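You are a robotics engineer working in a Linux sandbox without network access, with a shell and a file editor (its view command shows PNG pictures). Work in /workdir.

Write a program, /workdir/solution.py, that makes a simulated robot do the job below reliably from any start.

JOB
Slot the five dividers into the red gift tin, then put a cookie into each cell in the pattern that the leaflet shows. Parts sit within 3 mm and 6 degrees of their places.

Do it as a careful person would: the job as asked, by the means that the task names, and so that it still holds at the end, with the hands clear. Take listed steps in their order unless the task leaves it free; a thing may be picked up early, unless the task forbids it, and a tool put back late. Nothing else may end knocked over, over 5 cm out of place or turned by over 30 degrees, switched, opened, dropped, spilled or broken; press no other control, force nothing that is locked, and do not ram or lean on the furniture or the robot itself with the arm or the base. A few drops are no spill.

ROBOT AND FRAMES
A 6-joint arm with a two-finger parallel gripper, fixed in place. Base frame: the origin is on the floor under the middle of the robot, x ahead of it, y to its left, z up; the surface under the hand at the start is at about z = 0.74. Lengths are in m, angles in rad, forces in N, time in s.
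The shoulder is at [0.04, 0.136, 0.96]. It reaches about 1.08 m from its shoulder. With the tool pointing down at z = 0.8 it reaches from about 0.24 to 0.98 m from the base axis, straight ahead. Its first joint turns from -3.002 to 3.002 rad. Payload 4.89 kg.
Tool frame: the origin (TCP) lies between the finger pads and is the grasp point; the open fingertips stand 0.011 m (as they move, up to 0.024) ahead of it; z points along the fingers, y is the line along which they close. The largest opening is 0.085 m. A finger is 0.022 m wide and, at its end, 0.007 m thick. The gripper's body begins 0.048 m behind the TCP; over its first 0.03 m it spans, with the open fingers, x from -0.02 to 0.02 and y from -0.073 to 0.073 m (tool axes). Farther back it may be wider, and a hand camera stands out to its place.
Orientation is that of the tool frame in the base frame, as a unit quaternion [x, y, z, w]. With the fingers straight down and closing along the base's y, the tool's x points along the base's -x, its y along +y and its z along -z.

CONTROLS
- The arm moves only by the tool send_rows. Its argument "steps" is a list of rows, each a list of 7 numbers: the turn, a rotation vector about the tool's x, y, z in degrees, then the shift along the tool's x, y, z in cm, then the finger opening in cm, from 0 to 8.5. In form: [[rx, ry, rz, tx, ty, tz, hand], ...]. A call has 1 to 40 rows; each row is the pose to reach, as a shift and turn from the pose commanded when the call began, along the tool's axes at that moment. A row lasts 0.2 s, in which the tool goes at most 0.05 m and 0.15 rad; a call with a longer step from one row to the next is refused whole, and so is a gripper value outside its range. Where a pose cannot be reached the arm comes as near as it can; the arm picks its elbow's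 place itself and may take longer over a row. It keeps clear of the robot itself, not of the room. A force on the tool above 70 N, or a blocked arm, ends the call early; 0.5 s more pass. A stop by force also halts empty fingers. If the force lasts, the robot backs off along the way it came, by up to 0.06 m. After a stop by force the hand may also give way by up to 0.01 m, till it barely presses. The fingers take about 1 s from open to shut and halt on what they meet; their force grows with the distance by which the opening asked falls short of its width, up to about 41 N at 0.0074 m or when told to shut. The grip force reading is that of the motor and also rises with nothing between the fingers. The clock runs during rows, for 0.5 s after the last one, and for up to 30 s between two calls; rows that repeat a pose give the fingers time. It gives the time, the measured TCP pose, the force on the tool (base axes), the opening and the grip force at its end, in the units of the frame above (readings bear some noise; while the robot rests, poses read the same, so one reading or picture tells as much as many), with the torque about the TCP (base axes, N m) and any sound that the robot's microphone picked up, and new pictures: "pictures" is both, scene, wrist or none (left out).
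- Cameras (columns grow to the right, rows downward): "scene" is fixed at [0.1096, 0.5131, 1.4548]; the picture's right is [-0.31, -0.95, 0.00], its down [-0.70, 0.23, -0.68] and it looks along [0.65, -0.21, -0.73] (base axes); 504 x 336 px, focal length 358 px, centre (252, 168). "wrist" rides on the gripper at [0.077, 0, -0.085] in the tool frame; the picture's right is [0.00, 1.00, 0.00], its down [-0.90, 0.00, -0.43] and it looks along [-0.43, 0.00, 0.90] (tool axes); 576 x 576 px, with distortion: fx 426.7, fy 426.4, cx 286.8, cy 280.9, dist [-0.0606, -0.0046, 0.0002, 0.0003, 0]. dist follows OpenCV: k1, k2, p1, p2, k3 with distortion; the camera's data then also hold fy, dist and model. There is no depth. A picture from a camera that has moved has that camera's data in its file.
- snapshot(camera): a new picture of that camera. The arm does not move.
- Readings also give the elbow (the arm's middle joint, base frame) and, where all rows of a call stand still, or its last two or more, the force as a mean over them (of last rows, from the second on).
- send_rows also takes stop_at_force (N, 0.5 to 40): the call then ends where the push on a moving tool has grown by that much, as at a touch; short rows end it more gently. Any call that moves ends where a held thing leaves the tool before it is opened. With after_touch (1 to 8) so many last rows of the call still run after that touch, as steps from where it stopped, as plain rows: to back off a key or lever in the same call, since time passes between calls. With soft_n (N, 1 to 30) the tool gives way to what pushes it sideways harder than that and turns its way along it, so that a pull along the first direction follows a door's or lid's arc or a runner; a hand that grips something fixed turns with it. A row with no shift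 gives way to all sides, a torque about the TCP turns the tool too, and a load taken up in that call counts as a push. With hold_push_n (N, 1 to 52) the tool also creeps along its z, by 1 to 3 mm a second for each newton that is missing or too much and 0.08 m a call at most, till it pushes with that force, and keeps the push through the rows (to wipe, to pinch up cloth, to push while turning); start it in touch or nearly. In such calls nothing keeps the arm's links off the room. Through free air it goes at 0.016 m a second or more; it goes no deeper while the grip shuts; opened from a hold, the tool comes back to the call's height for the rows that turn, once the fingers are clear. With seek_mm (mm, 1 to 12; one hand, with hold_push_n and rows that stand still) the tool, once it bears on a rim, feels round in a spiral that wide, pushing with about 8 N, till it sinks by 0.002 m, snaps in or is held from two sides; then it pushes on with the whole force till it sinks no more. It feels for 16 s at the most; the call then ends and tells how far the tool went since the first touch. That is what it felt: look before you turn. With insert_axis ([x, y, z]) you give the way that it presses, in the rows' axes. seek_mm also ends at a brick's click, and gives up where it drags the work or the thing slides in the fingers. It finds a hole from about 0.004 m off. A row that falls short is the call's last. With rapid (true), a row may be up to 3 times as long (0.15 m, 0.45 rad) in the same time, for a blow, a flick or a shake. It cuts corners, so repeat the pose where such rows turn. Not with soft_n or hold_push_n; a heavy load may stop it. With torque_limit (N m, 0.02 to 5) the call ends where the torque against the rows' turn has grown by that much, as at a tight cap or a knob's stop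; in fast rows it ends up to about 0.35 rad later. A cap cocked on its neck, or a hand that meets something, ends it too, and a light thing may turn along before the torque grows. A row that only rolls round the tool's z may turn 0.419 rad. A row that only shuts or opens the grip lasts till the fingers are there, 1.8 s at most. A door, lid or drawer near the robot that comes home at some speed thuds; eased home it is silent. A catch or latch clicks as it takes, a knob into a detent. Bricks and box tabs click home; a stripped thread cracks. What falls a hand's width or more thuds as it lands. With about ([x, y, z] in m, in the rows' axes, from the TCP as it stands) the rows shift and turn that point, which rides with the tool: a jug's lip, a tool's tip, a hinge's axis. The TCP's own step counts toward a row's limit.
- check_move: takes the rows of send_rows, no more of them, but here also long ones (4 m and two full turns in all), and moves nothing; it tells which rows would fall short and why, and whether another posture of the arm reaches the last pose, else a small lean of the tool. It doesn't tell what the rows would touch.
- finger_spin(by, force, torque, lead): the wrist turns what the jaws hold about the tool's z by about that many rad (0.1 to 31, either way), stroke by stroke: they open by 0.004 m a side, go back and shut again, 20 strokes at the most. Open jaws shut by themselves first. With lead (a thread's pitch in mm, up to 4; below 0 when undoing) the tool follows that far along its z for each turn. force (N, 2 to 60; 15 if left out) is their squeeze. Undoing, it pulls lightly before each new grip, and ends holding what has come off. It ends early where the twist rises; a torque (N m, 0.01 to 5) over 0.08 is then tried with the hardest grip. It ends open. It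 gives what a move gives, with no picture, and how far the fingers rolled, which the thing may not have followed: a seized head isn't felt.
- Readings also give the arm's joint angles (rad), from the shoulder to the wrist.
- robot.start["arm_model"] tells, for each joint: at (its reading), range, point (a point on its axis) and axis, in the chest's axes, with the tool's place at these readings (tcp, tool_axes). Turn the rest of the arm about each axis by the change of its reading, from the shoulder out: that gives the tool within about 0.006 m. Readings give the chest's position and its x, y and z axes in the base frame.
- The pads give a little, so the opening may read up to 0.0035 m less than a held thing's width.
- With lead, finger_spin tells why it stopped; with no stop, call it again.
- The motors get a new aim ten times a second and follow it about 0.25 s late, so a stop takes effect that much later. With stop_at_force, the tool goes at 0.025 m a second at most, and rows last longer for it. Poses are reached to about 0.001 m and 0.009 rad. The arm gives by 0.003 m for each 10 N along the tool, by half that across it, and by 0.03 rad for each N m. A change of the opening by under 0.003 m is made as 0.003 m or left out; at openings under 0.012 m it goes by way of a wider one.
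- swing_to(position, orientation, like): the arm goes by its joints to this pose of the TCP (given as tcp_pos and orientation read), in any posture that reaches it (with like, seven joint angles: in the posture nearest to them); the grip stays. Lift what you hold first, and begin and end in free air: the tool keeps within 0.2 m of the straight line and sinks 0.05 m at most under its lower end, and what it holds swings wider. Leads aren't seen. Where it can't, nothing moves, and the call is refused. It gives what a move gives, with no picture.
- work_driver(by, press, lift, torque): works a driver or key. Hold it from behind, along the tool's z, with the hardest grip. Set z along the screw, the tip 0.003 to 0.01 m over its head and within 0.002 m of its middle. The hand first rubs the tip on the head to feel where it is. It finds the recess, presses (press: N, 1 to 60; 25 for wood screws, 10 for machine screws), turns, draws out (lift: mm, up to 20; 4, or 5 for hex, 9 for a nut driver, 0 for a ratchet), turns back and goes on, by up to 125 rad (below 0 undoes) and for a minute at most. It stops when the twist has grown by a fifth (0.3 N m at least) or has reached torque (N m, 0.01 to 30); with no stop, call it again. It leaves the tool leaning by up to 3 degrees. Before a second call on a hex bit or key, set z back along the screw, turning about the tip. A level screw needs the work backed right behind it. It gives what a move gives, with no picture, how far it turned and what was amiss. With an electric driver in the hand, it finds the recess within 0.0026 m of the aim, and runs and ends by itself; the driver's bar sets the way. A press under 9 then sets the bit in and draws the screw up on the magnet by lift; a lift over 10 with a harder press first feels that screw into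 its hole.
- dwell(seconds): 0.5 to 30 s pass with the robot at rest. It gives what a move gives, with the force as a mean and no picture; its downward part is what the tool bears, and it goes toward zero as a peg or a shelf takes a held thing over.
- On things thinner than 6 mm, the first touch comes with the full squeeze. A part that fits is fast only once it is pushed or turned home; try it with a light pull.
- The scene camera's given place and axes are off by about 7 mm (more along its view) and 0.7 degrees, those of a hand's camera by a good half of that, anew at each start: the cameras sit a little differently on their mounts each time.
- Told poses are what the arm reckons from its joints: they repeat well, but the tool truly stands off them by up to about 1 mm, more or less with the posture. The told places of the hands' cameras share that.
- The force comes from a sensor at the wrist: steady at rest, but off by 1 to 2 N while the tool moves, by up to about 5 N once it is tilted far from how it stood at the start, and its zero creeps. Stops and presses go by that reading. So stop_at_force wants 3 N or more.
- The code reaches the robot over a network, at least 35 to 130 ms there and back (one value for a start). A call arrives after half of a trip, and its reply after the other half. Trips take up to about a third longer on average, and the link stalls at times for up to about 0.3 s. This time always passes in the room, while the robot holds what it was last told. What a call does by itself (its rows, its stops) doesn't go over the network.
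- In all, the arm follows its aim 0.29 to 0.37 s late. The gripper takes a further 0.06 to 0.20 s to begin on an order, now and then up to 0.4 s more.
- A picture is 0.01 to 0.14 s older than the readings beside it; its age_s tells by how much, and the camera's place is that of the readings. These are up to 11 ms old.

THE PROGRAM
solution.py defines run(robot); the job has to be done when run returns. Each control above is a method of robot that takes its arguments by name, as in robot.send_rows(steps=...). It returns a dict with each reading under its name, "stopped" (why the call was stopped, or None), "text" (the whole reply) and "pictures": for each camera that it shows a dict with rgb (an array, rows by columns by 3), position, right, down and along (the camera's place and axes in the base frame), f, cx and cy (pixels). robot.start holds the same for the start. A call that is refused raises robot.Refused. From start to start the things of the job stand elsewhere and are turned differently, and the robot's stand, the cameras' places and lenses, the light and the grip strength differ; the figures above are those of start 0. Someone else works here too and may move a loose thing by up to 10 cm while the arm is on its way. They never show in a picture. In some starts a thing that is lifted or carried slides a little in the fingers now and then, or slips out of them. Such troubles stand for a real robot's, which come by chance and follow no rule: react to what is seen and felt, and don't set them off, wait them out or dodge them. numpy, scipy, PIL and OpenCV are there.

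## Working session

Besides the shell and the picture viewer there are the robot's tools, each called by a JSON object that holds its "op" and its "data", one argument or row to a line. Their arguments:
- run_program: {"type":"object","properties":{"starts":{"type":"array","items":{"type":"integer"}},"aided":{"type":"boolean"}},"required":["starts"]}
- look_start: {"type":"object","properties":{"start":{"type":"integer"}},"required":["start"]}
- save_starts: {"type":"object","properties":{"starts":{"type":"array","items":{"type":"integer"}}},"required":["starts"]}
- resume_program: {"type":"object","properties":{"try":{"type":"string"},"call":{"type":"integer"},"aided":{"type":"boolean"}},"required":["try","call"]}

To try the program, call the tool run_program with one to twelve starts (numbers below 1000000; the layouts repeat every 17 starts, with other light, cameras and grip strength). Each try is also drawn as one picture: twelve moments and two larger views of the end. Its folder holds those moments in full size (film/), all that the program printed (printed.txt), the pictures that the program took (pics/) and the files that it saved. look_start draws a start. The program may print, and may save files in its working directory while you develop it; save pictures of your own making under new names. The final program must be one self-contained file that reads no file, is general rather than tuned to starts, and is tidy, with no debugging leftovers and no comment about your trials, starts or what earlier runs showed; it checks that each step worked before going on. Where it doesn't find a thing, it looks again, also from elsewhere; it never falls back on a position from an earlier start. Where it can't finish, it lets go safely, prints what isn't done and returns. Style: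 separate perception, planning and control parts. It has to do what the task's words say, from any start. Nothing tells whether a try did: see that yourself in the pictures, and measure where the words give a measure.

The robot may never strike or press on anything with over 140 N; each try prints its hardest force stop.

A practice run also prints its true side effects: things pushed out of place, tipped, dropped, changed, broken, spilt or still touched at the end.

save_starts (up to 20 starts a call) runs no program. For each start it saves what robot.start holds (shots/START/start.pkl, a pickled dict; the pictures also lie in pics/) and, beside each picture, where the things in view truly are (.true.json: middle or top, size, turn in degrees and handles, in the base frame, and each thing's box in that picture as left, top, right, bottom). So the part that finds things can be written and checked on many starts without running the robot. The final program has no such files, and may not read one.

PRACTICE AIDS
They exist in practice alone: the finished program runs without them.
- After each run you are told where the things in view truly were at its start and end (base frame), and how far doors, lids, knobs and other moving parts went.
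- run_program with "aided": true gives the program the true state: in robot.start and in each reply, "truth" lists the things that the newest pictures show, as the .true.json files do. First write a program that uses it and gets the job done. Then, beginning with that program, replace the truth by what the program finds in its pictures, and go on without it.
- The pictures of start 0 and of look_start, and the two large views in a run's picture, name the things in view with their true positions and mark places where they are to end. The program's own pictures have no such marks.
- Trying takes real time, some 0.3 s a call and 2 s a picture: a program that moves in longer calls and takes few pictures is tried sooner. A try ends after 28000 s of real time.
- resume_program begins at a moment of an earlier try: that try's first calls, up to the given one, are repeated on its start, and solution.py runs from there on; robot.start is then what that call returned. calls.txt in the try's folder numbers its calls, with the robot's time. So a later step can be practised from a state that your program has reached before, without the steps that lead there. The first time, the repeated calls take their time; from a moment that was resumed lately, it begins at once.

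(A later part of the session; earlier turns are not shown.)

```bash
cd /workdir; cat > dev/proto.py <<'EOF'
import numpy as np, cv2, pickle, time
from scipy.spatial.transform import Rotation as Rot
np.set_printoptions(precision=4,suppress=True,linewidth=200)
def unit(a): return np.array([np.cos(a),np.sin(a),0.])
def att(h,lean=0.):
    x=unit(h); z=np.array([0,0,-1.]); return np.column_stack([x,np.cross(z,x),z])@Rot.from_rotvec([0,lean,0]).as_matrix()
def ahead(o):
    return 0.024-0.013*(o/0.085)**2
LOG=[]
class Arm:
    def __init__(s,robot):
        s.r=robot; s.take(robot.start); s.hand=8.5
    def take(s,d):
        s.last=d; s.p=np.array(d['tcp_pos']); s.R=Rot.from_quat(d['orientation']).as_matrix(); return d
    def go(s,p,R=None,step=0.04,ang=0.12,hand=None,hold=1,tag='',**kw):
        if R is None: R=s.R
        if hand is not None: s.hand=hand*100
        dp=s.R.T@(np.asarray(p)-s.p); rv=Rot.from_matrix(s.R.T@R).as_rotvec()
        n=int(max(1,np.ceil(np.linalg.norm(dp)/step),np.ceil(np.linalg.norm(rv)/ang)))
        rows=[[*np.degrees(rv*k/n),*(100*dp*k/n),s.hand] for k in range(1,n+1)]
        rows+=[rows[-1]]*hold
        d=s.take(s.r.send_rows(steps=[[float(v) for v in r] for r in rows],**kw))
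        print(tag,'t',d['time_s'],'err mm',np.round(1000*(s.p-p),1),'mrad',np.round(1000*Rot.from_matrix(s.R@R.T).as_rotvec()),'F',d['wrist_force'],'o',d['opening'],d['finger_force'],d['stopped'],d.get('sound',''))
        if d.get('pictures'): LOG.append((tag,d))
        return d
    def grip(s,o,n=5,tag='',**kw):
        s.hand=o*100
        d=s.take(s.r.send_rows(steps=[[0,0,0,0,0,0,s.hand]]*n,**kw))
        print(tag,'grip',o,'t',d['time_s'],'F',d['wrist_force'],'o',d['opening'],d['finger_force'],d['stopped'],d.get('sound',''))
        if d.get('pictures'): LOG.append((tag,d))
        return d
def things(d,name): return [t for t in d['truth'] if name in t['name']]
Z=np.array([0,0,1.])
def run(robot):
    try: job(robot)
    finally: pickle.dump(LOG,open('log.pkl','wb'))
def job(robot):
    a=Arm(robot); S=robot.start
    tin=things(S,'tin')[0]; c=np.array(tin['centre']); c[2]=0; y=np.radians(tin['yaw'])
    u=unit(y); v=unit(y+np.pi/2)
    divs=things(S,'long')+things(S,'short')
    for i,dv in enumerate(divs):
        R=att(np.radians(225)); off=0 if i==0 else -0.02
        g=np.array(dv['centre'])+off*R[:,0]; g[2]=0.776-0.013+0.024
        a.go(g+0.06*Z,R,hand=0.02,tag='over',pictures='wrist')
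        a.go(g+0.015*Z,R,tag='low',pictures='wrist')
        a.go(g,R,tag='at',stop_at_force=8)
        a.grip(0,tag='shut',pictures='wrist')
        a.go(g+0.03*Z,R,step=0.01,tag='lift')
        a.go(g+0.07*Z,R,tag='lifted',pictures='wrist')
        R=att(y+np.pi if i==0 else y+np.pi/2)
        t=c+(0 if i==0 else (i-2.5)*0.044)*u+off*R[:,0]; t[2]=0.772-0.013+0.024
        a.go(t+0.075*Z,R,tag='overtin',pictures='wrist')
        a.go(t+0.036*Z,R,tag='lowtin')
        d=a.go(t+0.036*Z,R,tag='lowtin2',pictures='wrist')
        print(things(d,'divider')[i],things(d,'tin'))
        d=a.go(t-0.006*Z,R,step=0.005,hold=0,tag='in',stop_at_force=10,pictures='wrist')
        print(things(d,'divider')[i],things(d,'tin'))
        a.grip(0.015,tag='open')
        d=a.go(t+0.075*Z,R,tag='out',pictures='wrist')
        print(things(d,'divider')[i],things(d,'tin'))
    order=['snow','strawberry','chocolate','pandan','pineapple']
    for row in (0,1):
        for k,kind in enumerate(order):
            ck=things(S,kind)[row]
            R=att(y+np.pi)
            g=np.array(ck['centre']); tip=0.003 if row==0 else 0.006; g[2]=0.744+tip+0.0225
            a.go(g+0.07*Z,R,hand=0.042,tag='overck',pictures='wrist')
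            a.go(g,R,tag='atck',pictures='wrist')
            a.grip(0.027,tag='shutck')
            a.go(g+0.08*Z,R,step=0.02,tag='liftck',pictures='wrist')
            sg=1 if row==0 else -1
            t=c+sg*((k-2)*0.044*u+0.0228*v); t[2]=0.773+0.0225
            a.go(t+0.05*Z,R,tag='overcell',pictures='wrist')
            a.go(t,R,tag='cell',stop_at_force=5)
            d=a.go(t,R,tag='cell2',pictures='wrist')
            print(things(d,kind)[row],t)
            a.grip(0.036,tag='drop')
            d=a.go(t+0.05*Z,R,tag='outck',pictures='wrist')
            print(things(d,kind)[row])
    a.go(c+0.9*Z,R,hand=0.085,tag='final',pictures='both')
EOF
cp dev/proto.py solution.py
```

```text
(no output)
```

{"op": "run_program", "data": {
  "starts": [5],
  "aided": true
}}

```text
start 5: the program ran to its end; ended at 296 s after 151 calls; force stops 0; side effects: none; picture: runs/004_start5/film.png
truly, at the start (base frame, m): gift tin middle [0.613, 0.362, 0.752], turned 30.0 degrees; long divider middle [0.863, 0.181, 0.761], turned 45.0 degrees; short divider middle [0.767, 0.277, 0.761], turned 45.0 degrees; short divider middle [0.791, 0.253, 0.761], turned 45.0 degrees; short divider middle [0.815, 0.229, 0.761], turned 45.0 degrees; short divider middle [0.839, 0.205, 0.761], turned 45.0 degrees; pineapple tart middle [0.501, 0.587, 0.755], turned -129.0 degrees; pineapple tart middle [0.53, 0.535, 0.755], turned -160.0 degrees; pandan cookie middle [0.596, 0.637, 0.752], turned 37.0 degrees; pandan cookie middle [0.626, 0.583, 0.752], turned -8.0 degrees; chocolate cashew cookie middle [0.407, 0.537, 0.754], turned 90.0 degrees; chocolate cashew cookie middle [0.437, 0.483, 0.754], turned -176.0 degrees; strawberry cookie middle [0.549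, 0.611, 0.752], turned 62.0 degrees; strawberry cookie middle [0.579, 0.559, 0.752], turned -143.0 degrees; snow cookie middle [0.456, 0.563, 0.754], turned 107.0 degrees; snow cookie middle [0.481, 0.507, 0.754], turned -25.0 degrees
truly, at the end (base frame, m): gift tin middle [0.613, 0.363, 0.752], turned 30.0 degrees; long divider middle [0.613, 0.362, 0.759], turned 30.0 degrees; short divider middle [0.556, 0.33, 0.759], turned -60.0 degrees; short divider middle [0.594, 0.351, 0.759], turned -60.0 degrees; short divider middle [0.632, 0.374, 0.759], turned -60.0 degrees; short divider middle [0.67, 0.396, 0.759], turned -60.0 degrees; pineapple tart middle [0.677, 0.426, 0.755], turned -119.0 degrees; pineapple tart middle [0.549, 0.297, 0.755], turned -158.0 degrees; pandan cookie middle [0.638, 0.404, 0.752], turned 28.0 degrees; pandan cookie middle [0.587, 0.319, 0.752], turned 2.0 degrees; chocolate cashew cookie middle [0.445, 0.53, 0.754], turned 93.0 degrees; chocolate cashew cookie middle [0.624, 0.341, 0.754], turned 177.0 degrees; strawberry cookie middle [0.562, 0.36, 0.752], turned 57.0 degrees; strawberry cookie middle [0.662, 0.363, 0.752], turned -147.0 degrees; snow cookie middle [0.524, 0.338, 0.754], turned 109.0 degrees; snow cookie middle [0.7, 0.386, 0.754], turned -29.0 degrees
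3, 0.4, -0.5] o 0.036 0.0 None 
{'name': 'chocolate cashew cookie', 'centre': [0.625, 0.341, 0.754], 'size': [0.029, 0.029, 0.019], 'yaw': 177.0, 'tilt': 0, 'foot_top_z': [0.744, 0.763]}
overck t 262.4 err mm [-1.1  0.5 -0.3] mrad [-1.  4.  5.] F [-0.1, 0.2, 0.3] o 0.042 0.0 None 
atck t 263.7 err mm [ 0.6 -0.3  0. ] mrad [ 2. -6.  5.] F [-0.3, 0.5, 0.5] o 0.042 0.0 None 
shutck grip 0.027 t 265.7 F [-0.5, 0.2, 0.4] o 0.0295 8.3 None 
liftck t 267.4 err mm [-0.3  0.4  0. ] mrad [-1.  4. -2.] F [-0.3, 0.3, -0.5] o 0.0295 7.9 None 
overcell t 269.8 err mm [-0.8 -0.2  0.1] mrad [ 2. -6. -2.] F [-0.6, 0.8, -0.2] o 0.0293 6.9 None 
cell t 272.8 err mm [-0.5  0.  -0.2] mrad [ 7.  4. -2.] F [0.0, 0.6, 0.3] o 0.0293 6.4 None 
cell2 t 273.9 err mm [ 0.4 -0.3 -0.3] mrad [-7.  2. -2.] F [-0.1, 0.4, 0.3] o 0.0293 6.8 None 
{'name': 'pandan cookie', 'centre': [0.587, 0.318, 0.774], 'size': [0.029, 0.029, 0.016], 'yaw': -1.0, 'tilt': 1, 'foot_top_z': [0.766, 0.782]} [0.5863 0.3203 0.7955]
drop grip 0.036 t 275.9 F [-0.1, 0.8, 0.3] o 0.0355 0.1 None 
outck t 277.2 err mm [-0.1  0.   0.3] mrad [-6.  0. -2.] F [-0.2, 0.2, -0.3] o 0.0355 0.1 None 
{'name': 'pandan cookie', 'centre': [0.587, 0.318, 0.752], 'size': [0.029, 0.029, 0.016], 'yaw': 2.0, 'tilt': 0, 'foot_top_z': [0.744, 0.76]}
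overck t 279.4 err mm [-0.9 -0.2  0.2] mrad [ 7. -2.  7.] F [-0.4, -0.3, -0.5] o 0.0415 0.0 None 
atck t 280.7 err mm [ 0.1 -0.1  0.3] mrad [-1.  4. -2.] F [-0.2, 0.3, 0.5] o 0.0415 0.0 None 
shutck grip 0.027 t 282.9 F [-0.3, 0.4, 0.7] o 0.0295 7.8 None 
liftck t 284.6 err mm [ 0.1 -0.1  0.1] mrad [-1.  4. -2.] F [-0.6, 0.9, -0.3] o 0.0295 8.1 None 
overcell t 286.8 err mm [-0.1  0.6 -0.4] mrad [-1. -4. -2.] F [-0.3, 0.4, -0.1] o 0.0295 8.0 None 
cell t 289.7 err mm [-0.4 -0.5  0.4] mrad [-1. -4. -2.] F [0.0, 0.3, 0.5] o 0.0295 8.5 None 
cell2 t 290.8 err mm [-0.1  0.5  0.4] mrad [ 3.  3. -2.] F [-0.8, 0.1, -0.1] o 0.0295 7.9 None 
{'name': 'pineapple tart', 'centre': [0.548, 0.297, 0.778], 'size': [0.029, 0.029, 0.022], 'yaw': -159.0, 'tilt': 0, 'foot_top_z': [0.767, 0.788]} [0.5482 0.2983 0.7955]
drop grip 0.036 t 292.8 F [-0.8, 0.5, 0.3] o 0.0355 0.1 None 
outck t 294.1 err mm [ 0.4 -0.6 -0.4] mrad [-3.  3.  7.] F [0.1, 0.6, 0.3] o 0.0355 0.0 None 
{'name': 'pineapple tart', 'centre': [0.549, 0.297, 0.755], 'size': [0.029, 0.029, 0.022], 'yaw': -158.0, 'tilt': 0, 'foot_top_z': [0.744, 0.765]}
final t 295.7 err mm [-0.1 -0.3  0.4] mrad [ 3. -3. -2.] F [-0.2, 0.2, -0.3] o 0.0852 0.0 None
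```

```bash
cd /workdir; sed -e "s/'size': [^]]*\], //g" -e "s/'name': //g" runs/004_start5/printed.txt | cut -c1-210 | sed -n '1,30p;76,112p'
```

```text
over t 3.7 err mm [ 0.  -1.1 -0.2] mrad [-1. -3. -4.] F [-0.8, 0.4, 0.4] o 0.0199 0.1 None 
low t 5.1 err mm [-0.4  0.1  0.5] mrad [-1. -3.  5.] F [-0.1, 0.4, 0.5] o 0.0199 0.0 None 
at t 6.7 err mm [-0.1  0.1 -0.1] mrad [ 5.  4. -4.] F [0.0, -0.1, 0.9] o 0.0199 0.2 None 
shut grip 0 t 9.2 F [-1.5, 1.4, 0.5] o 0.0024 31.4 None 
lift t 10.9 err mm [ 0.6 -0.9 -0.1] mrad [ 0.  0. -1.] F [-0.1, -0.1, -0.4] o 0.0024 32.7 None 
lifted t 12.2 err mm [-0.1  0.9  0.5] mrad [ 0.  0. -1.] F [-0.5, 0.4, -0.2] o 0.0024 32.2 None 
overtin t 14.8 err mm [-0.8 -0.4 -1. ] mrad [-4. -1.  2.] F [0.0, -0.3, 0.2] o 0.0024 32.2 None 
lowtin t 16.0 err mm [ 0.   0.3 -0.3] mrad [-4. -1.  2.] F [0.0, 0.1, 0.3] o 0.0024 32.2 None 
lowtin2 t 17.1 err mm [ 0.6 -0.3 -0.4] mrad [6. 2. 0.] F [0.0, 0.3, 0.4] o 0.0024 32.5 None 
{'long divider', 'centre': [0.615, 0.361, 0.793], 'yaw': 30.0, 'tilt': 0, 'foot_top_z': [0.777, 0.808]} [{'gift tin', 'centre': [0.613, 0.362, 0.752], 'yaw': 30.0, 'tilt': 0, 'foot_top_z': [0.74, 0.764]}]
in t 19.7 err mm [ 0.  -0.1  7.7] mrad [1. 4. 0.] F [0.5, 0.6, 1.8] o 0.0024 32.3 stopped in row 9: the force on the tool changed by as much as was asked; the commanded pose now lies on the row's line, as far a
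{'long divider', 'centre': [0.615, 0.361, 0.759], 'yaw': 30.0, 'tilt': 0, 'foot_top_z': [0.744, 0.774]} [{'gift tin', 'centre': [0.615, 0.362, 0.752], 'yaw': 30.0, 'tilt': 0, 'foot_top_z': [0.74, 0.764]}]
open grip 0.015 t 21.6 F [0.1, 0.4, 0.6] o 0.0149 0.1 None 
out t 23.0 err mm [ 0.  -0.2 -0.2] mrad [1. 2. 0.] F [0.1, 0.2, -0.3] o 0.0149 0.0 None 
{'long divider', 'centre': [0.615, 0.361, 0.759], 'yaw': 30.0, 'tilt': 0, 'foot_top_z': [0.744, 0.774]} [{'gift tin', 'centre': [0.615, 0.362, 0.752], 'yaw': 30.0, 'tilt': 0, 'foot_top_z': [0.74, 0.764]}]
over t 24.9 err mm [-0.5 -0.6 -0.4] mrad [ 1.  3. -4.] F [-0.1, 0.2, 0.3] o 0.0199 0.1 None 
low t 26.3 err mm [ 0.6 -0.   0.6] mrad [-2. -5. -4.] F [-0.6, 0.6, 0.6] o 0.0199 0.1 None 
at t 27.8 err mm [-0.1  0.3 -0.2] mrad [3. 3. 5.] F [0.0, -0.2, 0.7] o 0.0199 0.0 None 
shut grip 0 t 30.2 F [-1.6, 1.9, 0.9] o 0.0024 32.5 None 
lift t 31.9 err mm [ 0.4 -0.8 -0.2] mrad [3. 3. 5.] F [-0.1, 0.2, 0.1] o 0.0024 32.0 None 
lifted t 33.3 err mm [-0.3  0.3  0.7] mrad [-2. -5. -4.] F [-0.3, 0.3, -0.1] o 0.0024 32.0 None 
overtin t 37.5 err mm [ 0.3  0.4 -0.1] mrad [2. 3. 4.] F [0.0, -0.1, -0.2] o 0.0024 32.2 None 
lowtin t 38.6 err mm [-0.6 -0.7  0.1] mrad [-0. -4. -4.] F [-0.3, -0.1, 0.4] o 0.0024 32.2 None 
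lowtin2 t 39.8 err mm [ 0.1  0.  -0.3] mrad [-0. -4. -4.] F [-0.3, -0.1, 0.4] o 0.0024 31.3 None 
{'short divider', 'centre': [0.557, 0.327, 0.79], 'yaw': -61.0, 'tilt': 4, 'foot_top_z': [0.772, 0.808]} [{'gift tin', 'centre': [0.615, 0.362, 0.752], 'yaw': 30.0, 'tilt': 0, 'foot_top_z': [0.74, 0.764]}]
in t 42.4 err mm [1.3 0.  9. ] mrad [ 3. 10.  4.] F [-0.3, -0.4, 1.6] o 0.0024 31.8 stopped in row 9: the force on the tool changed by as much as was asked; the commanded pose now lies on the row's line, as far
{'short divider', 'centre': [0.558, 0.328, 0.759], 'yaw': -60.0, 'tilt': 1, 'foot_top_z': [0.744, 0.774]} [{'gift tin', 'centre': [0.614, 0.361, 0.752], 'yaw': 30.0, 'tilt': 0, 'foot_top_z': [0.74, 0.764]}]
open grip 0.015 t 44.3 F [0.0, 0.1, 0.5] o 0.0149 0.0 None 
out t 45.7 err mm [ 0.3 -0.1  0.3] mrad [-1.  3.  4.] F [0.0, 0.2, 0.5] o 0.0149 0.1 None 
{'short divider', 'centre': [0.558, 0.328, 0.759], 'yaw': -60.0, 'tilt': 0, 'foot_top_z': [0.744, 0.774]} [{'gift tin', 'centre': [0.614, 0.361, 0.752], 'yaw': 30.0, 'tilt': 0, 'foot_top_z': [0.74, 0.764]}]
overck t 124.0 err mm [ 0.7  0.7 -0.1] mrad [-3. -3.  0.] F [-0.4, 0.0, 0.5] o 0.042 0.0 None 
atck t 125.4 err mm [ 0.  -0.1 -0.5] mrad [ 2.  1. -2.] F [-0.6, 0.3, 0.8] o 0.042 0.1 None 
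shutck grip 0.027 t 127.5 F [-0.7, 0.2, 0.6] o 0.0295 7.5 None 
liftck t 129.5 err mm [-0.2 -0.4  0.4] mrad [ 1. -2. -2.] F [-0.5, 0.4, 0.1] o 0.0295 6.8 None 
overcell t 131.7 err mm [0.3 0.4 0.4] mrad [-2.  1.  0.] F [-0.2, 0.7, 0.3] o 0.0295 7.0 None 
cell t 134.6 err mm [-0.2 -0.  -0.8] mrad [ 5. -3.  0.] F [-0.7, 0.3, 0.7] o 0.0295 7.2 None 
cell2 t 135.8 err mm [-0.2 -0.   0.4] mrad [-2.  1.  0.] F [-1.0, -0.2, 0.3] o 0.0295 7.1 None 
{'snow cookie', 'centre': [0.525, 0.336, 0.781], 'yaw': 108.0, 'tilt': 1, 'foot_top_z': [0.771, 0.791]} [0.5254 0.3377 0.7955]
drop grip 0.036 t 137.7 F [-0.9, 0.4, 1.4] o 0.036 0.5 None 
outck t 139.1 err mm [-0.1  0.4 -0.3] mrad [-2.  1.  0.] F [0.3, 0.0, 0.2] o 0.036 0.0 None 
{'snow cookie', 'centre': [0.525, 0.336, 0.754], 'yaw': 109.0, 'tilt': 0, 'foot_top_z': [0.744, 0.764]}
overck t 141.4 err mm [ 0.8 -0.2  0.4] mrad [-2. -1.  0.] F [0.2, 0.3, 0.0] o 0.042 0.1 None 
atck t 142.8 err mm [-0.1  0.3  0.2] mrad [ 3. -3.  0.] F [-0.3, 0.6, 0.3] o 0.042 0.2 None 
shutck grip 0.027 t 144.9 F [-0.4, 0.4, 0.7] o 0.0293 6.1 None 
liftck t 146.7 err mm [-0.1  0.4  0.2] mrad [4. 7. 0.] F [0.0, 0.0, -0.2] o 0.0293 6.4 None 
overcell t 149.0 err mm [ 0.1 -0.4  1. ] mrad [-1. -2.  0.] F [-0.3, 0.6, 0.1] o 0.0293 6.6 None 
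cell t 152.0 err mm [ 0.1 -0.2 -0.7] mrad [-2. -1.  0.] F [-0.3, 0.1, 0.5] o 0.0293 6.7 None 
cell2 t 153.2 err mm [ 0.1 -0.1  0.4] mrad [-2. -1.  0.] F [-0.3, -0.3, 0.3] o 0.0293 6.2 None 
{'strawberry cookie', 'centre': [0.563, 0.358, 0.778], 'yaw': 61.0, 'tilt': 0, 'foot_top_z': [0.77, 0.786]} [0.5635 0.3597 0.7955]
drop grip 0.036 t 155.1 F [-0.6, 0.3, 1.7] o 0.0364 0.1 None 
outck t 156.5 err mm [-0.1 -0.2 -0.5] mrad [-1. -2.  0.] F [0.3, 0.4, 0.4] o 0.0364 0.0 None 
{'strawberry cookie', 'centre': [0.563, 0.358, 0.752], 'yaw': 56.0, 'tilt': 0, 'foot_top_z': [0.744, 0.76]}
overck t 158.6 err mm [0.1 0.6 0.3] mrad [ 7. -2. -2.] F [0.5, -0.1, 0.3] o 0.0424 0.0 None 
atck t 160.0 err mm [ 0.  -0.4  0.7] mrad [-1.  4. -2.] F [-0.4, 0.6, 0.5] o 0.0424 0.1 None 
shutck grip 0.027 t 162.1 F [-0.2, 0.4, 0.9] o 0.0276 0.1 None 
liftck t 163.9 err mm [0.5 0.3 0. ] mrad [-1.  4. -2.] F [-0.1, 0.3, -0.3] o 0.0276 0.1 None 
overcell t 166.2 err mm [ 0.3 -0.   1. ] mrad [-2. -1. -2.] F [-0.3, 0.5, 0.2] o 0.0276 0.0 None 
cell t 169.2 err mm [ 0.2  0.3 -0.1] mrad [-2. -1. -2.] F [-0.2, 0.4, 0.6] o 0.0276 0.0 None 
cell2 t 170.4 err mm [ 0.2  0.2 -0.1] mrad [ 4. -7.  7.] F [-0.2, 0.4, 0.3] o 0.0276 0.1 None 
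{'chocolate cashew cookie', 'centre': [0.448, 0.529, 0.754], 'yaw': 92.0, 'tilt': 0, 'foot_top_z': [0.744, 0.763]} [0.6016 0.3817 0.7955]
drop grip 0.036 t 172.5 F [0.1, 0.8, 2.8] o 0.0364 0.1 None 
outck t 173.9 err mm [ 0.  -0.1 -0.7] mrad [ 1.  4. -2.] F [-0.4, 0.5, 0.4] o 0.0364 0.0 None 
{'chocolate cashew cookie', 'centre': [0.448, 0.529, 0.754], 'yaw': 92.0, 'tilt': 0, 'foot_top_z': [0.744, 0.763]}
overck t 176.2 err mm [-0.2  0.2 -0.4] mrad [-1.  4. -2.] F [0.0, 0.2, -0.2] o 0.0424 0.0 None 
atck t 177.6 err mm [ 0.7 -0.4  0.1] mrad [-3. -3. -2.] F [-0.2, 0.3, 0.2] o 0.0424 0.0 None 
shutck grip 0.027 t 179.7 F [0.0, 0.2, 0.8] o 0.0295 10.1 None 
liftck t 181.5 err mm [0.1 0.  0.1] mrad [ 4.  1. -2.] F [-0.2, 0.0, -0.4] o 0.0295 10.8 None 
```

View /workdir/runs/004_start5/film.png

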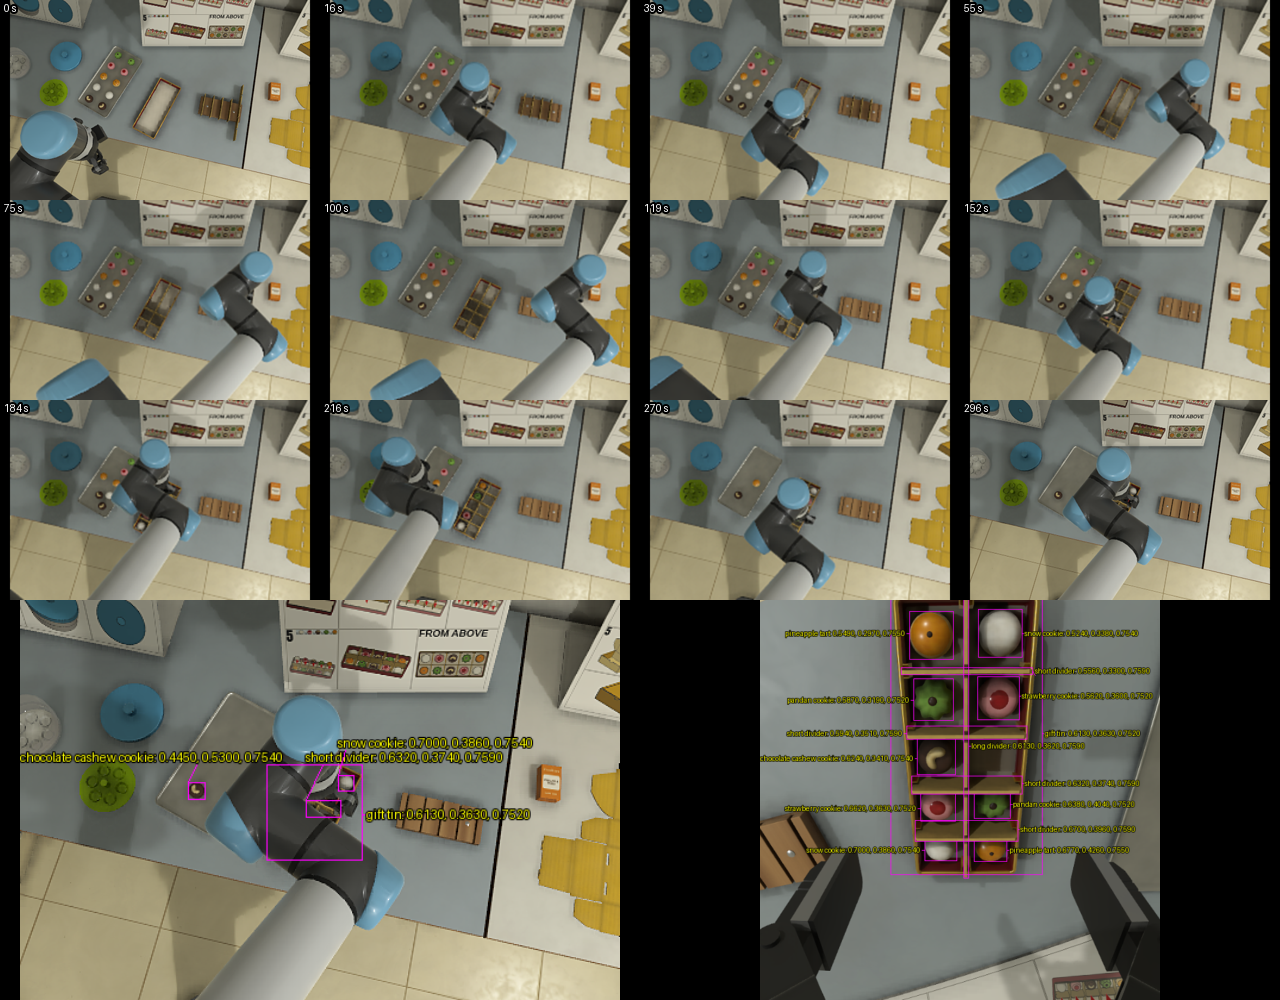

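```bash
cd /workdir; python3 -c "
import pickle,cv2,numpy as np
L=pickle.load(open('runs/004_start5/log.pkl','rb'))
for i,(t,d) in enumerate(L):
    tr=d['truth']
    if t in('shut','lifted','overtin','lowtin2'): print(i,t,d['tcp_pos'],[(x['centre'],x['yaw'],x['tilt']) for x in tr if 'divider' in x['name'] and (x['centre'][2]>0.765)])
    if t=='in' and i<10: print(d['text'])
prev=None
for i,(t,d) in enumerate(L):
    c=[x['centre'] for x in d['truth'] if 'choc' in x['name']][0]
    if c!=prev: print(i,t,d['time_s'],c); prev=c
idx=[0,1,3,5,8,12,13,14,15,41,42,44]
ims=[]
for i in idx:
    im=cv2.resize(L[i][1]['pictures']['wrist']['rgb'][:,:,::-1],None,fx=0.7,fy=0.7,interpolation=cv2.INTER_AREA); cv2.putText(im,f'{i} {L[i][0]}',(5,16),0,0.5,(0,255,255),1); ims.append(im)
cv2.imwrite('v/a.png',np.vstack([np.hstack(ims[4*i:4*i+4]) for i in range(3)]))
"
```

```text
2 shut [0.8626, 0.1814, 0.7868] []
3 lifted [0.8629, 0.1819, 0.8575] [([0.864, 0.181, 0.832], 45.0, 0)]
4 overtin [0.6122, 0.3616, 0.857] [([0.614, 0.361, 0.831], 30.0, 0)]
5 lowtin2 [0.6136, 0.3617, 0.8186] [([0.615, 0.361, 0.793], 30.0, 0)]
time_s: 19.7
tcp_pos: [0.613, 0.3619, 0.7847]
orientation: [-0.259, 0.966, 0.001, -0.002]
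wrist_force: [0.5, 0.6, 1.8]
torque: [-0.09, 0.05, -0.01]
opening: 0.0024
finger_force: 32.3
joint angles: [0.374, 0.663, 0.0, 1.658, 2.318, 1.567, -0.15]
elbow: [0.3011, 0.1021, 1.295]
joints allow a turn about the tool's z of: [3.142, -2.793]
chest position: [-0.0, -0.0, 0.9601]
chest axes: [[1.0, 0.0, 0.0], [0.0, 1.0, 0.0], [0.0, 0.0, 1.0]]
stopped in row 9: the force on the tool changed by as much as was asked; the commanded pose now lies on the row's line, as far along as the tool got
10 shut [0.7806, 0.2919, 0.7867] []
11 lifted [0.7808, 0.2914, 0.8577] [([0.768, 0.276, 0.832], 45.0, 0)]
12 overtin [0.5661, 0.3121, 0.8579] [([0.557, 0.328, 0.829], -60.0, 3)]
13 lowtin2 [0.5659, 0.3117, 0.8187] [([0.557, 0.327, 0.79], -61.0, 4)]
18 shut [0.8043, 0.2674, 0.7868] []
19 lifted [0.8053, 0.2667, 0.8572] [([0.793, 0.252, 0.831], 45.0, 0)]
20 overtin [0.6039, 0.3347, 0.8572] [([0.595, 0.35, 0.832], -60.0, 0)]
21 lowtin2 [0.6047, 0.3335, 0.8193] [([0.596, 0.349, 0.794], -60.0, 0)]
26 shut [0.8288, 0.2439, 0.7872] []
27 lifted [0.8286, 0.2433, 0.8569] [([0.815, 0.228, 0.831], 45.0, 0)]
28 overtin [0.6425, 0.3561, 0.857] [([0.634, 0.372, 0.831], -60.0, 0)]
29 lowtin2 [0.6422, 0.3555, 0.8192] [([0.633, 0.371, 0.793], -60.0, 0)]
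34 shut [0.8525, 0.2195, 0.7867] []
35 lifted [0.8529, 0.2193, 0.8569] [([0.84, 0.204, 0.831], 45.0, 0)]
36 overtin [0.6808, 0.3775, 0.8587] [([0.672, 0.393, 0.833], -60.0, 0)]
37 lowtin2 [0.681, 0.3776, 0.8191] [([0.673, 0.393, 0.794], -60.0, 0)]
0 over 3.7 [0.407, 0.537, 0.754]
53 atck 160.0 [0.448, 0.529, 0.754]
71 atck 212.2 [0.445, 0.53, 0.754]
```

View /workdir/v/a.png

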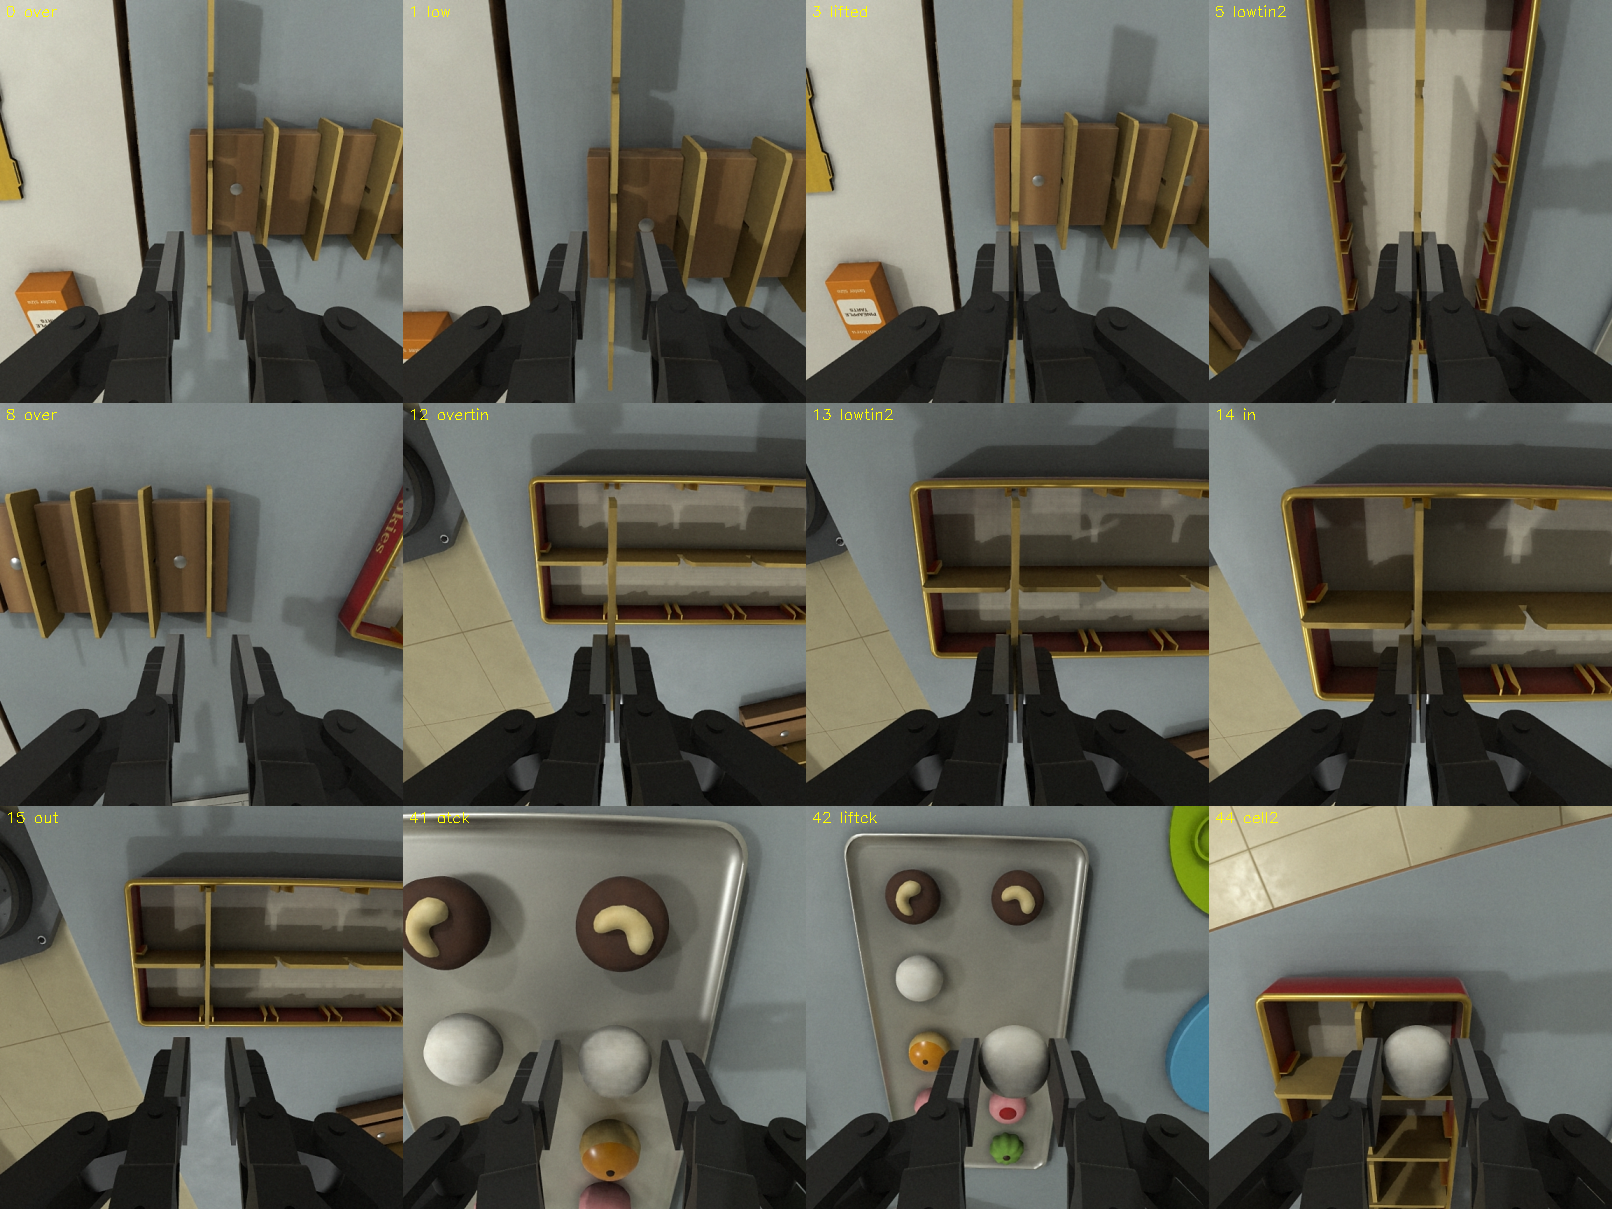

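```bash
cd /workdir; df -h . | tail -1; cat > dev/p0.py <<'EOF'
"""Slot five dividers into the gift tin, then fill its ten cells as the leaflet shows."""
from dataclasses import dataclass, field, replace
from itertools import product

import cv2
import numpy as np
from scipy.ndimage import gaussian_filter1d, map_coordinates
from scipy.optimize import least_squares, linear_sum_assignment
from scipy.spatial.transform import Rotation

# ======================================================================
# The parts, the hand and plane geometry (metres, radians)
# ======================================================================

UP = np.array([0.0, 0.0, 1.0])
TABLE_Z = 0.74
FLOOR_Z = TABLE_Z + 0.004            # inside of the tin and of the tray
GRID_Z = FLOOR_Z + 0.030             # top of a seated divider
RACK_Z = TABLE_Z + 0.036             # top of a divider in the rack
PITCH = 0.044                        # from cell to cell
LONG, SHORT = 0.218, 0.086           # lengths of the dividers
FINGER_HALF_WIDTH = 0.011


def unit(angle):
    return np.array([np.cos(angle), np.sin(angle), 0.0])


def wrap(angle, period=2 * np.pi):
    return (angle + period / 2) % period - period / 2


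def turn(rotation_vector):
    return Rotation.from_rotvec(rotation_vector).as_matrix()


def turn_of(matrix):
    return Rotation.from_matrix(matrix).as_rotvec()


def at_height(point, z):
    return np.array([point[0], point[1], z])


@dataclass(frozen=True)
class Pose:
    """A tool pose: its x axis points along heading, then it leans about the closing line."""
    p: np.ndarray
    heading: float
    lean: float = 0.0

    @property
    def R(self):
        x = unit(self.heading)
        c, s = np.cos(self.lean), np.sin(self.lean)
        return np.column_stack([c * x + s * UP, unit(self.heading - np.pi / 2), s * x - c * UP])

    def shifted(self, shift):
        return replace(self, p=self.p + shift)
EOF
cat > dev/ctl0.py <<'EOF'
class Reach:
    """What the arm can reach, from the lengths in its model."""

    def __init__(self, start):
        model = start["arm_model"]
        point, axis = np.array(model["point"]), np.array(model["axis"])
        self.shoulder = at_height(point[0], 0.0) + start["chest position"]
        self.side = (point[5] - point[0]) @ axis[1]
        self.wrist = abs((point[6] - point[5]) @ axis[5])
        self.hand = (model["tcp"] - point[5]) @ axis[6]
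        links = [point[3] - point[1], point[4] - point[3]]
        self.length = sum(np.linalg.norm(np.cross(link, axis[1])) for link in links)
        self.roll_limit = model["range"][6][1]

    def azimuth(self, pose):
        """The direction of the arm's plane at this pose."""
        x, y, _ = pose.p - self.hand * pose.R[:, 2] - self.shoulder
        return np.arctan2(y, x) - np.arcsin(min(1.0, self.side / np.hypot(x, y)))

    def roll(self, pose):
        """The heading from the arm's plane, 0 to 2 pi: the last joint can't pass these ends."""
        return (pose.heading - self.azimuth(pose)) % (2 * np.pi)

    def spare(self, pose):
        """How much farther the arm could stretch at this pose; negative where it is out of reach."""
        x, _, z = pose.R.T
        normal = unit(self.azimuth(pose) + np.pi / 2)
        outward = np.cross(z, normal)
        outward /= np.linalg.norm(outward)
        if np.arccos(np.clip(-x @ outward, -1, 1)) > self.roll_limit - 0.12:
            return -1.0
        forearm_end = pose.p - self.hand * z - self.wrist * outward - self.side * normal
        return self.length - np.linalg.norm(forearm_end - self.shoulder)

    def allows(self, *poses, margin=0.008):
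        return all(self.spare(pose) >= margin for pose in poses)


class Arm:
    """Moves the tool through absolute poses and keeps track of the pose last commanded."""

    def __init__(self, robot):
        self.robot = robot
        self.reach = Reach(robot.start)
        self.read(robot.start)
        self.aim_p, self.aim_R = self.p, self.R
        self.opening = 0.085

    def read(self, reply):
        self.reply = reply
        self.p = np.array(reply["tcp_pos"])
        self.R = Rotation.from_quat(reply["orientation"]).as_matrix()

    @property
    def pose(self):
        y, x = self.aim_R[:, 1], self.aim_R[:, 0]
        return Pose(self.aim_p, np.arctan2(y[1], y[0]) + np.pi / 2, np.arcsin(x[2]))

    def line(self, a, b, step):
        """Poses from a to b, turning the way that the last joint allows."""
        roll_a, roll_b = self.reach.roll(a), self.reach.roll(b)
        swing = roll_b - roll_a + self.reach.azimuth(b) - self.reach.azimuth(a)
        count = int(np.ceil(max(np.linalg.norm(b.p - a.p) / step,
                                np.hypot(swing, b.lean - a.lean) / 0.13, 1)))
        return [Pose(a.p + t * (b.p - a.p), a.heading + t * swing, a.lean + t * (b.lean - a.lean))
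                for t in np.arange(1, count + 1) / count]

    def send(self, path, **options):
        rows = [[*np.degrees(turn_of(self.aim_R.T @ pose.R)),
                 *(100 * self.aim_R.T @ (pose.p - self.aim_p)), 100 * self.opening] for pose in path]
        before = self.pose
        self.read(self.robot.send_rows(steps=np.array(rows).tolist(), **options))
        end = path[-1]
        if self.reply["stopped"]:
            passed = [pose for a, b in zip([before] + path, path) for pose in self.line(a, b, 0.0005)]
            end = min(passed, key=lambda pose: np.linalg.norm(pose.p - self.p)
                      + 0.05 * np.linalg.norm(pose.R - self.R))
        miss_p, miss_R = self.p - end.p, turn_of(self.R @ end.R.T)
        far = np.linalg.norm(miss_p) > 0.004 or np.linalg.norm(miss_R) > 0.03
        gain = 1.0 if far else 0.0 if self.reply["stopped"] else 0.2
        self.aim_p, self.aim_R = end.p + gain * miss_p, turn(gain * miss_R) @ end.R
        return not self.reply["stopped"]

    def move(self, *goals, step=0.035, opening=None, look=False, touch=None):
        """Go through the goals on straight lines. False if the move ended early."""
        if opening is not None:
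            self.opening = opening
        path = [self.pose]
        for goal in goals:
            path += self.line(path[-1], goal, step)
        path = path[1:] + ([] if touch else path[-1:])
        while path:
            part, path = path[:36], path[36:]
            options = {"stop_at_force": touch} if touch else {}
            if look and not path:
                options["pictures"] = "wrist"
            if not self.send(part, **options):
                return False
        return True

    def grip(self, opening, look=False):
        self.opening = opening
        options = {"pictures": "wrist"} if look else {}
        self.read(self.robot.send_rows(steps=[[0, 0, 0, 0, 0, 0, 100 * opening]] * 3, **options))
        return self.reply["opening"]
EOF
cat > dev/rec.py <<'EOF'

import pickle as _pk
class _Rec:
    def __init__(s,r):
        s._r=r; s.Refused=r.Refused; s.start=r.start; s.log=[('start',{},s._slim(r.start),'')]; s.tag=''
    def _slim(s,d):
        e=dict(d); e.pop('text',None)
        if e.get('pictures'): e['pictures']={k:{a:b for a,b in v.items() if a!='rgb'} for k,v in e['pictures'].items()}
        return e
    def __getattr__(s,n):
        f=getattr(s._r,n)
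        def g(**k):
            d=f(**k); s.log.append((n,k,s._slim(d),s.tag)); return d
        return g
_run=run
def run(robot):
    r=_Rec(robot)
    try: _run(r)
    finally: _pk.dump(r.log,open('log.pkl','wb'))
EOF
cat > dev/oracle.py <<'EOF'
def things(d,name): return [t for t in d['truth'] if name in t['name']]
LEANS=np.radians([0,8,-8,14,-14,20,-20,26,-26,32])
def tip_pose(pt,h,a,ahead):
    P=Pose(np.array(pt,float),h,a); return P.shifted(-ahead*P.R[:,2])
def run(robot):
    a=Arm(robot); S=robot.start; rc=a.reach
    def mv(tag,*g,**k):
        robot.tag=tag; ok=a.move(*g,**k); d=a.reply
        e=a.p-g[-1].p
        if not ok or np.abs(e).max()>0.0015: print(tag,d['time_s'],np.round(1000*e,1),d['wrist_force'],d['opening'],d['stopped'],d.get('sound',''))
        return ok
    def T(n): return things(a.reply,n)
    def tin():
        t=T('tin')[0]; return at_height(t['centre'],0),np.radians(t['yaw'])
    c,y=tin()
    for k,(dh,z) in enumerate([(np.pi,0.93),(np.pi/2,0.88),(-np.pi/2,0.88)]):
        h=np.arctan2(c[1],c[0])+dh
        for ln in LEANS:
            P=Pose(at_height(c,z),h,ln); P=P.shifted(-(z-0.8)*(np.tan(ln-0.44))*unit(h))
            if rc.allows(P): mv('calib',P,look=True); break
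    for i in range(5):
        dv=T('divider')[i]; c,y=tin(); t=c+(0 if i==0 else (i-2.5)*0.044)*unit(y); sy=y if i==0 else y+np.pi/2
        best=None
        for ln,off,f1,f2 in product(LEANS,[0] if i==0 else [-0.02,0.02],(0,np.pi),(0,np.pi)):
            h1=np.radians(dv['yaw'])+f1; h2=sy+f2; dep=0.014-0.011*abs(np.sin(ln))
            G=tip_pose(at_height(dv['centre'],RACK_Z-dep)+off*unit(h1),h1,ln,0.024); P=tip_pose(at_height(t,GRID_Z-dep)+off*unit(h2),h2,ln,0.024)
            if rc.allows(G,G.shifted(.06*UP),P,P.shifted(.06*UP)):
                cost=abs(ln)*(3 if ln>0 else 4)+0.1*abs(rc.roll(G)-rc.roll(P))+0.1*abs(rc.roll(P)-np.pi)+(0.3 if off>0 else 0)
                if best is None or cost<best[0]: best=(cost,G,P,off,dep)
        if best is None: print('no plan',i); return
        _,G,P,off,dep=best; print('div',i,'lean',np.degrees(G.lean),'off',off,'rolls',rc.roll(G),rc.roll(P))
        mv('rack_over',G.shifted(.06*UP),opening=0.02,look=True)
        mv('rack_low',G.shifted(.02*UP),look=True)
        mv('rack_at',G,touch=8); a.grip(0)
        if not mv('rack_lift',G.shifted(.03*UP),step=0.01) or not mv('carry',G.shifted(.06*UP),P.shifted(.06*UP),look=True):
            print('LOST',T('divider')[i]); a.move(a.pose,look=True); print(T('divider')[i]); continue
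        for _ in range(2):
            c,y=tin(); t=c+(0 if i==0 else (i-2.5)*0.044)*unit(y); h2=P.heading+wrap((y if i==0 else y+np.pi/2)-P.heading,np.pi)
            P=tip_pose(at_height(t,GRID_Z-dep)+off*unit(h2),h2,P.lean,0.024)
            mv('tin_low',P.shifted(.038*UP),look=True)
            if np.linalg.norm(tin()[0]-c)<0.002: break
        print('  held',T('divider')[i]['tilt'],np.round(1000*(T('divider')[i]['centre']-a.p-(at_height(t,0.759)-P.p)),1))
        robot.tag='in'; a.move(P.shifted(-.006*UP),step=0.005,touch=10); print('  depth',round(1000*(a.p[2]-P.p[2]),1))
        a.grip(0.015); mv('tin_out',P.shifted(.06*UP),look=True); print('  ',T('divider')[i]['centre'],T('divider')[i]['tilt'])
    order=['snow','strawberry','chocolate','pandan','pineapple']
    for row in (0,1):
      for k,kind in enumerate(order):
        for attempt in range(3):
            ck=T(kind)[row]; c,y=tin(); sg=1 if row==0 else -1
            if attempt==0 and row==0 and k==0: y0=y
            y=y0+wrap(y-y0,np.pi)
            t=c+sg*((k-2)*0.044*unit(y)+0.0224*unit(y+np.pi/2))
            best=None
            for ln in LEANS:
                lo=0.011*abs(np.sin(ln)); hs=np.radians(np.arange(0,360,15))
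                Gs=[G for G in (tip_pose(at_height(ck['centre'],FLOOR_Z+0.003+lo),h,ln,0.022) for h in hs) if rc.allows(G,G.shifted(.055*UP))]
                Ps=[G for G in (tip_pose(at_height(t,GRID_Z+0.002+lo),h,ln,0.022) for h in hs) if rc.allows(G,G.shifted(.03*UP))]
                if Gs and Ps:
                    best=min(product(Gs,Ps),key=lambda gp:abs(rc.roll(gp[0])-rc.roll(gp[1]))+0.3*abs(rc.roll(gp[0])-np.pi)); break
            if best is None: print('no plan',kind); break
            G,P=best
            mv('ck_over',G.shifted(.055*UP),opening=0.042,look=True)
            if np.linalg.norm(np.array(T(kind)[row]['centre'])-ck['centre'])>0.002: print('MOVED over',kind,ck['centre'],T(kind)[row]['centre']); continue
            mv('ck_at',G,look=True,touch=6)
            if np.linalg.norm(np.array(T(kind)[row]['centre'])-ck['centre'])>0.002: print('MOVED at',kind,ck['centre'],T(kind)[row]['centre']); mv('up',G.shifted(.055*UP),look=True); continue
            o=a.grip(0.027); f=a.reply['finger_force']
            if not mv('ck_carry',G.shifted(.055*UP),P.shifted(.026*UP),look=True):
                a.move(a.pose,look=True,opening=0.042); print('LOST',T(kind)[row]); continue
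            mv('ck_cell',P,step=0.01,look=True); h=T(kind)[row]
            a.grip(0.036); mv('ck_out',P.shifted(.04*UP),look=True); e=T(kind)[row]
            print(kind,'lean',round(np.degrees(G.lean)),o,f,'held',h['tilt'],h['foot_top_z'][0],np.round(1000*(h['centre']-t)[:2]),'end',e['tilt'],np.round(1000*(e['centre']-t)[:2]))
            break
    c,y=tin()
    for h in (y,y+np.pi):
        for ln in LEANS:
            P=Pose(at_height(c,0.9),h,ln); P=P.shifted(-(0.12)*(np.tan(ln-0.2))*unit(h))
            if rc.allows(P): mv('final',P,opening=0.085,look=True); break
EOF
cat dev/p0.py dev/ctl0.py dev/oracle.py dev/rec.py > solution.py; python3 -c "
import solution as s,pickle,numpy as np
st=pickle.load(open('shots/5/start.pkl','rb')); r=s.Reach(st); print(vars(r))
for x in (.9,.95,.98,.99): print(x,r.spare(s.Pose(np.array([x,0,.8]),np.pi,0)))
a=s.Pose(np.zeros(3),0.7,0.3); print(np.linalg.det(a.R))
"
```

```text
/dev/vda        252G  1.6G   80G   2% /
{'shoulder': array([0.06  , 0.    , 0.9601]), 'side': np.float64(0.13403236), 'wrist': np.float64(0.10000300000000002), 'hand': np.float64(0.24204087999999999), 'length': np.float64(0.8170316675334869), 'roll_limit': 3.05433}
0.9 0.08320764287307658
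0.95 0.03289198972928553
0.98 0.0027172762457559063
0.99 -0.00733871893682192
0.9999999999999999
```

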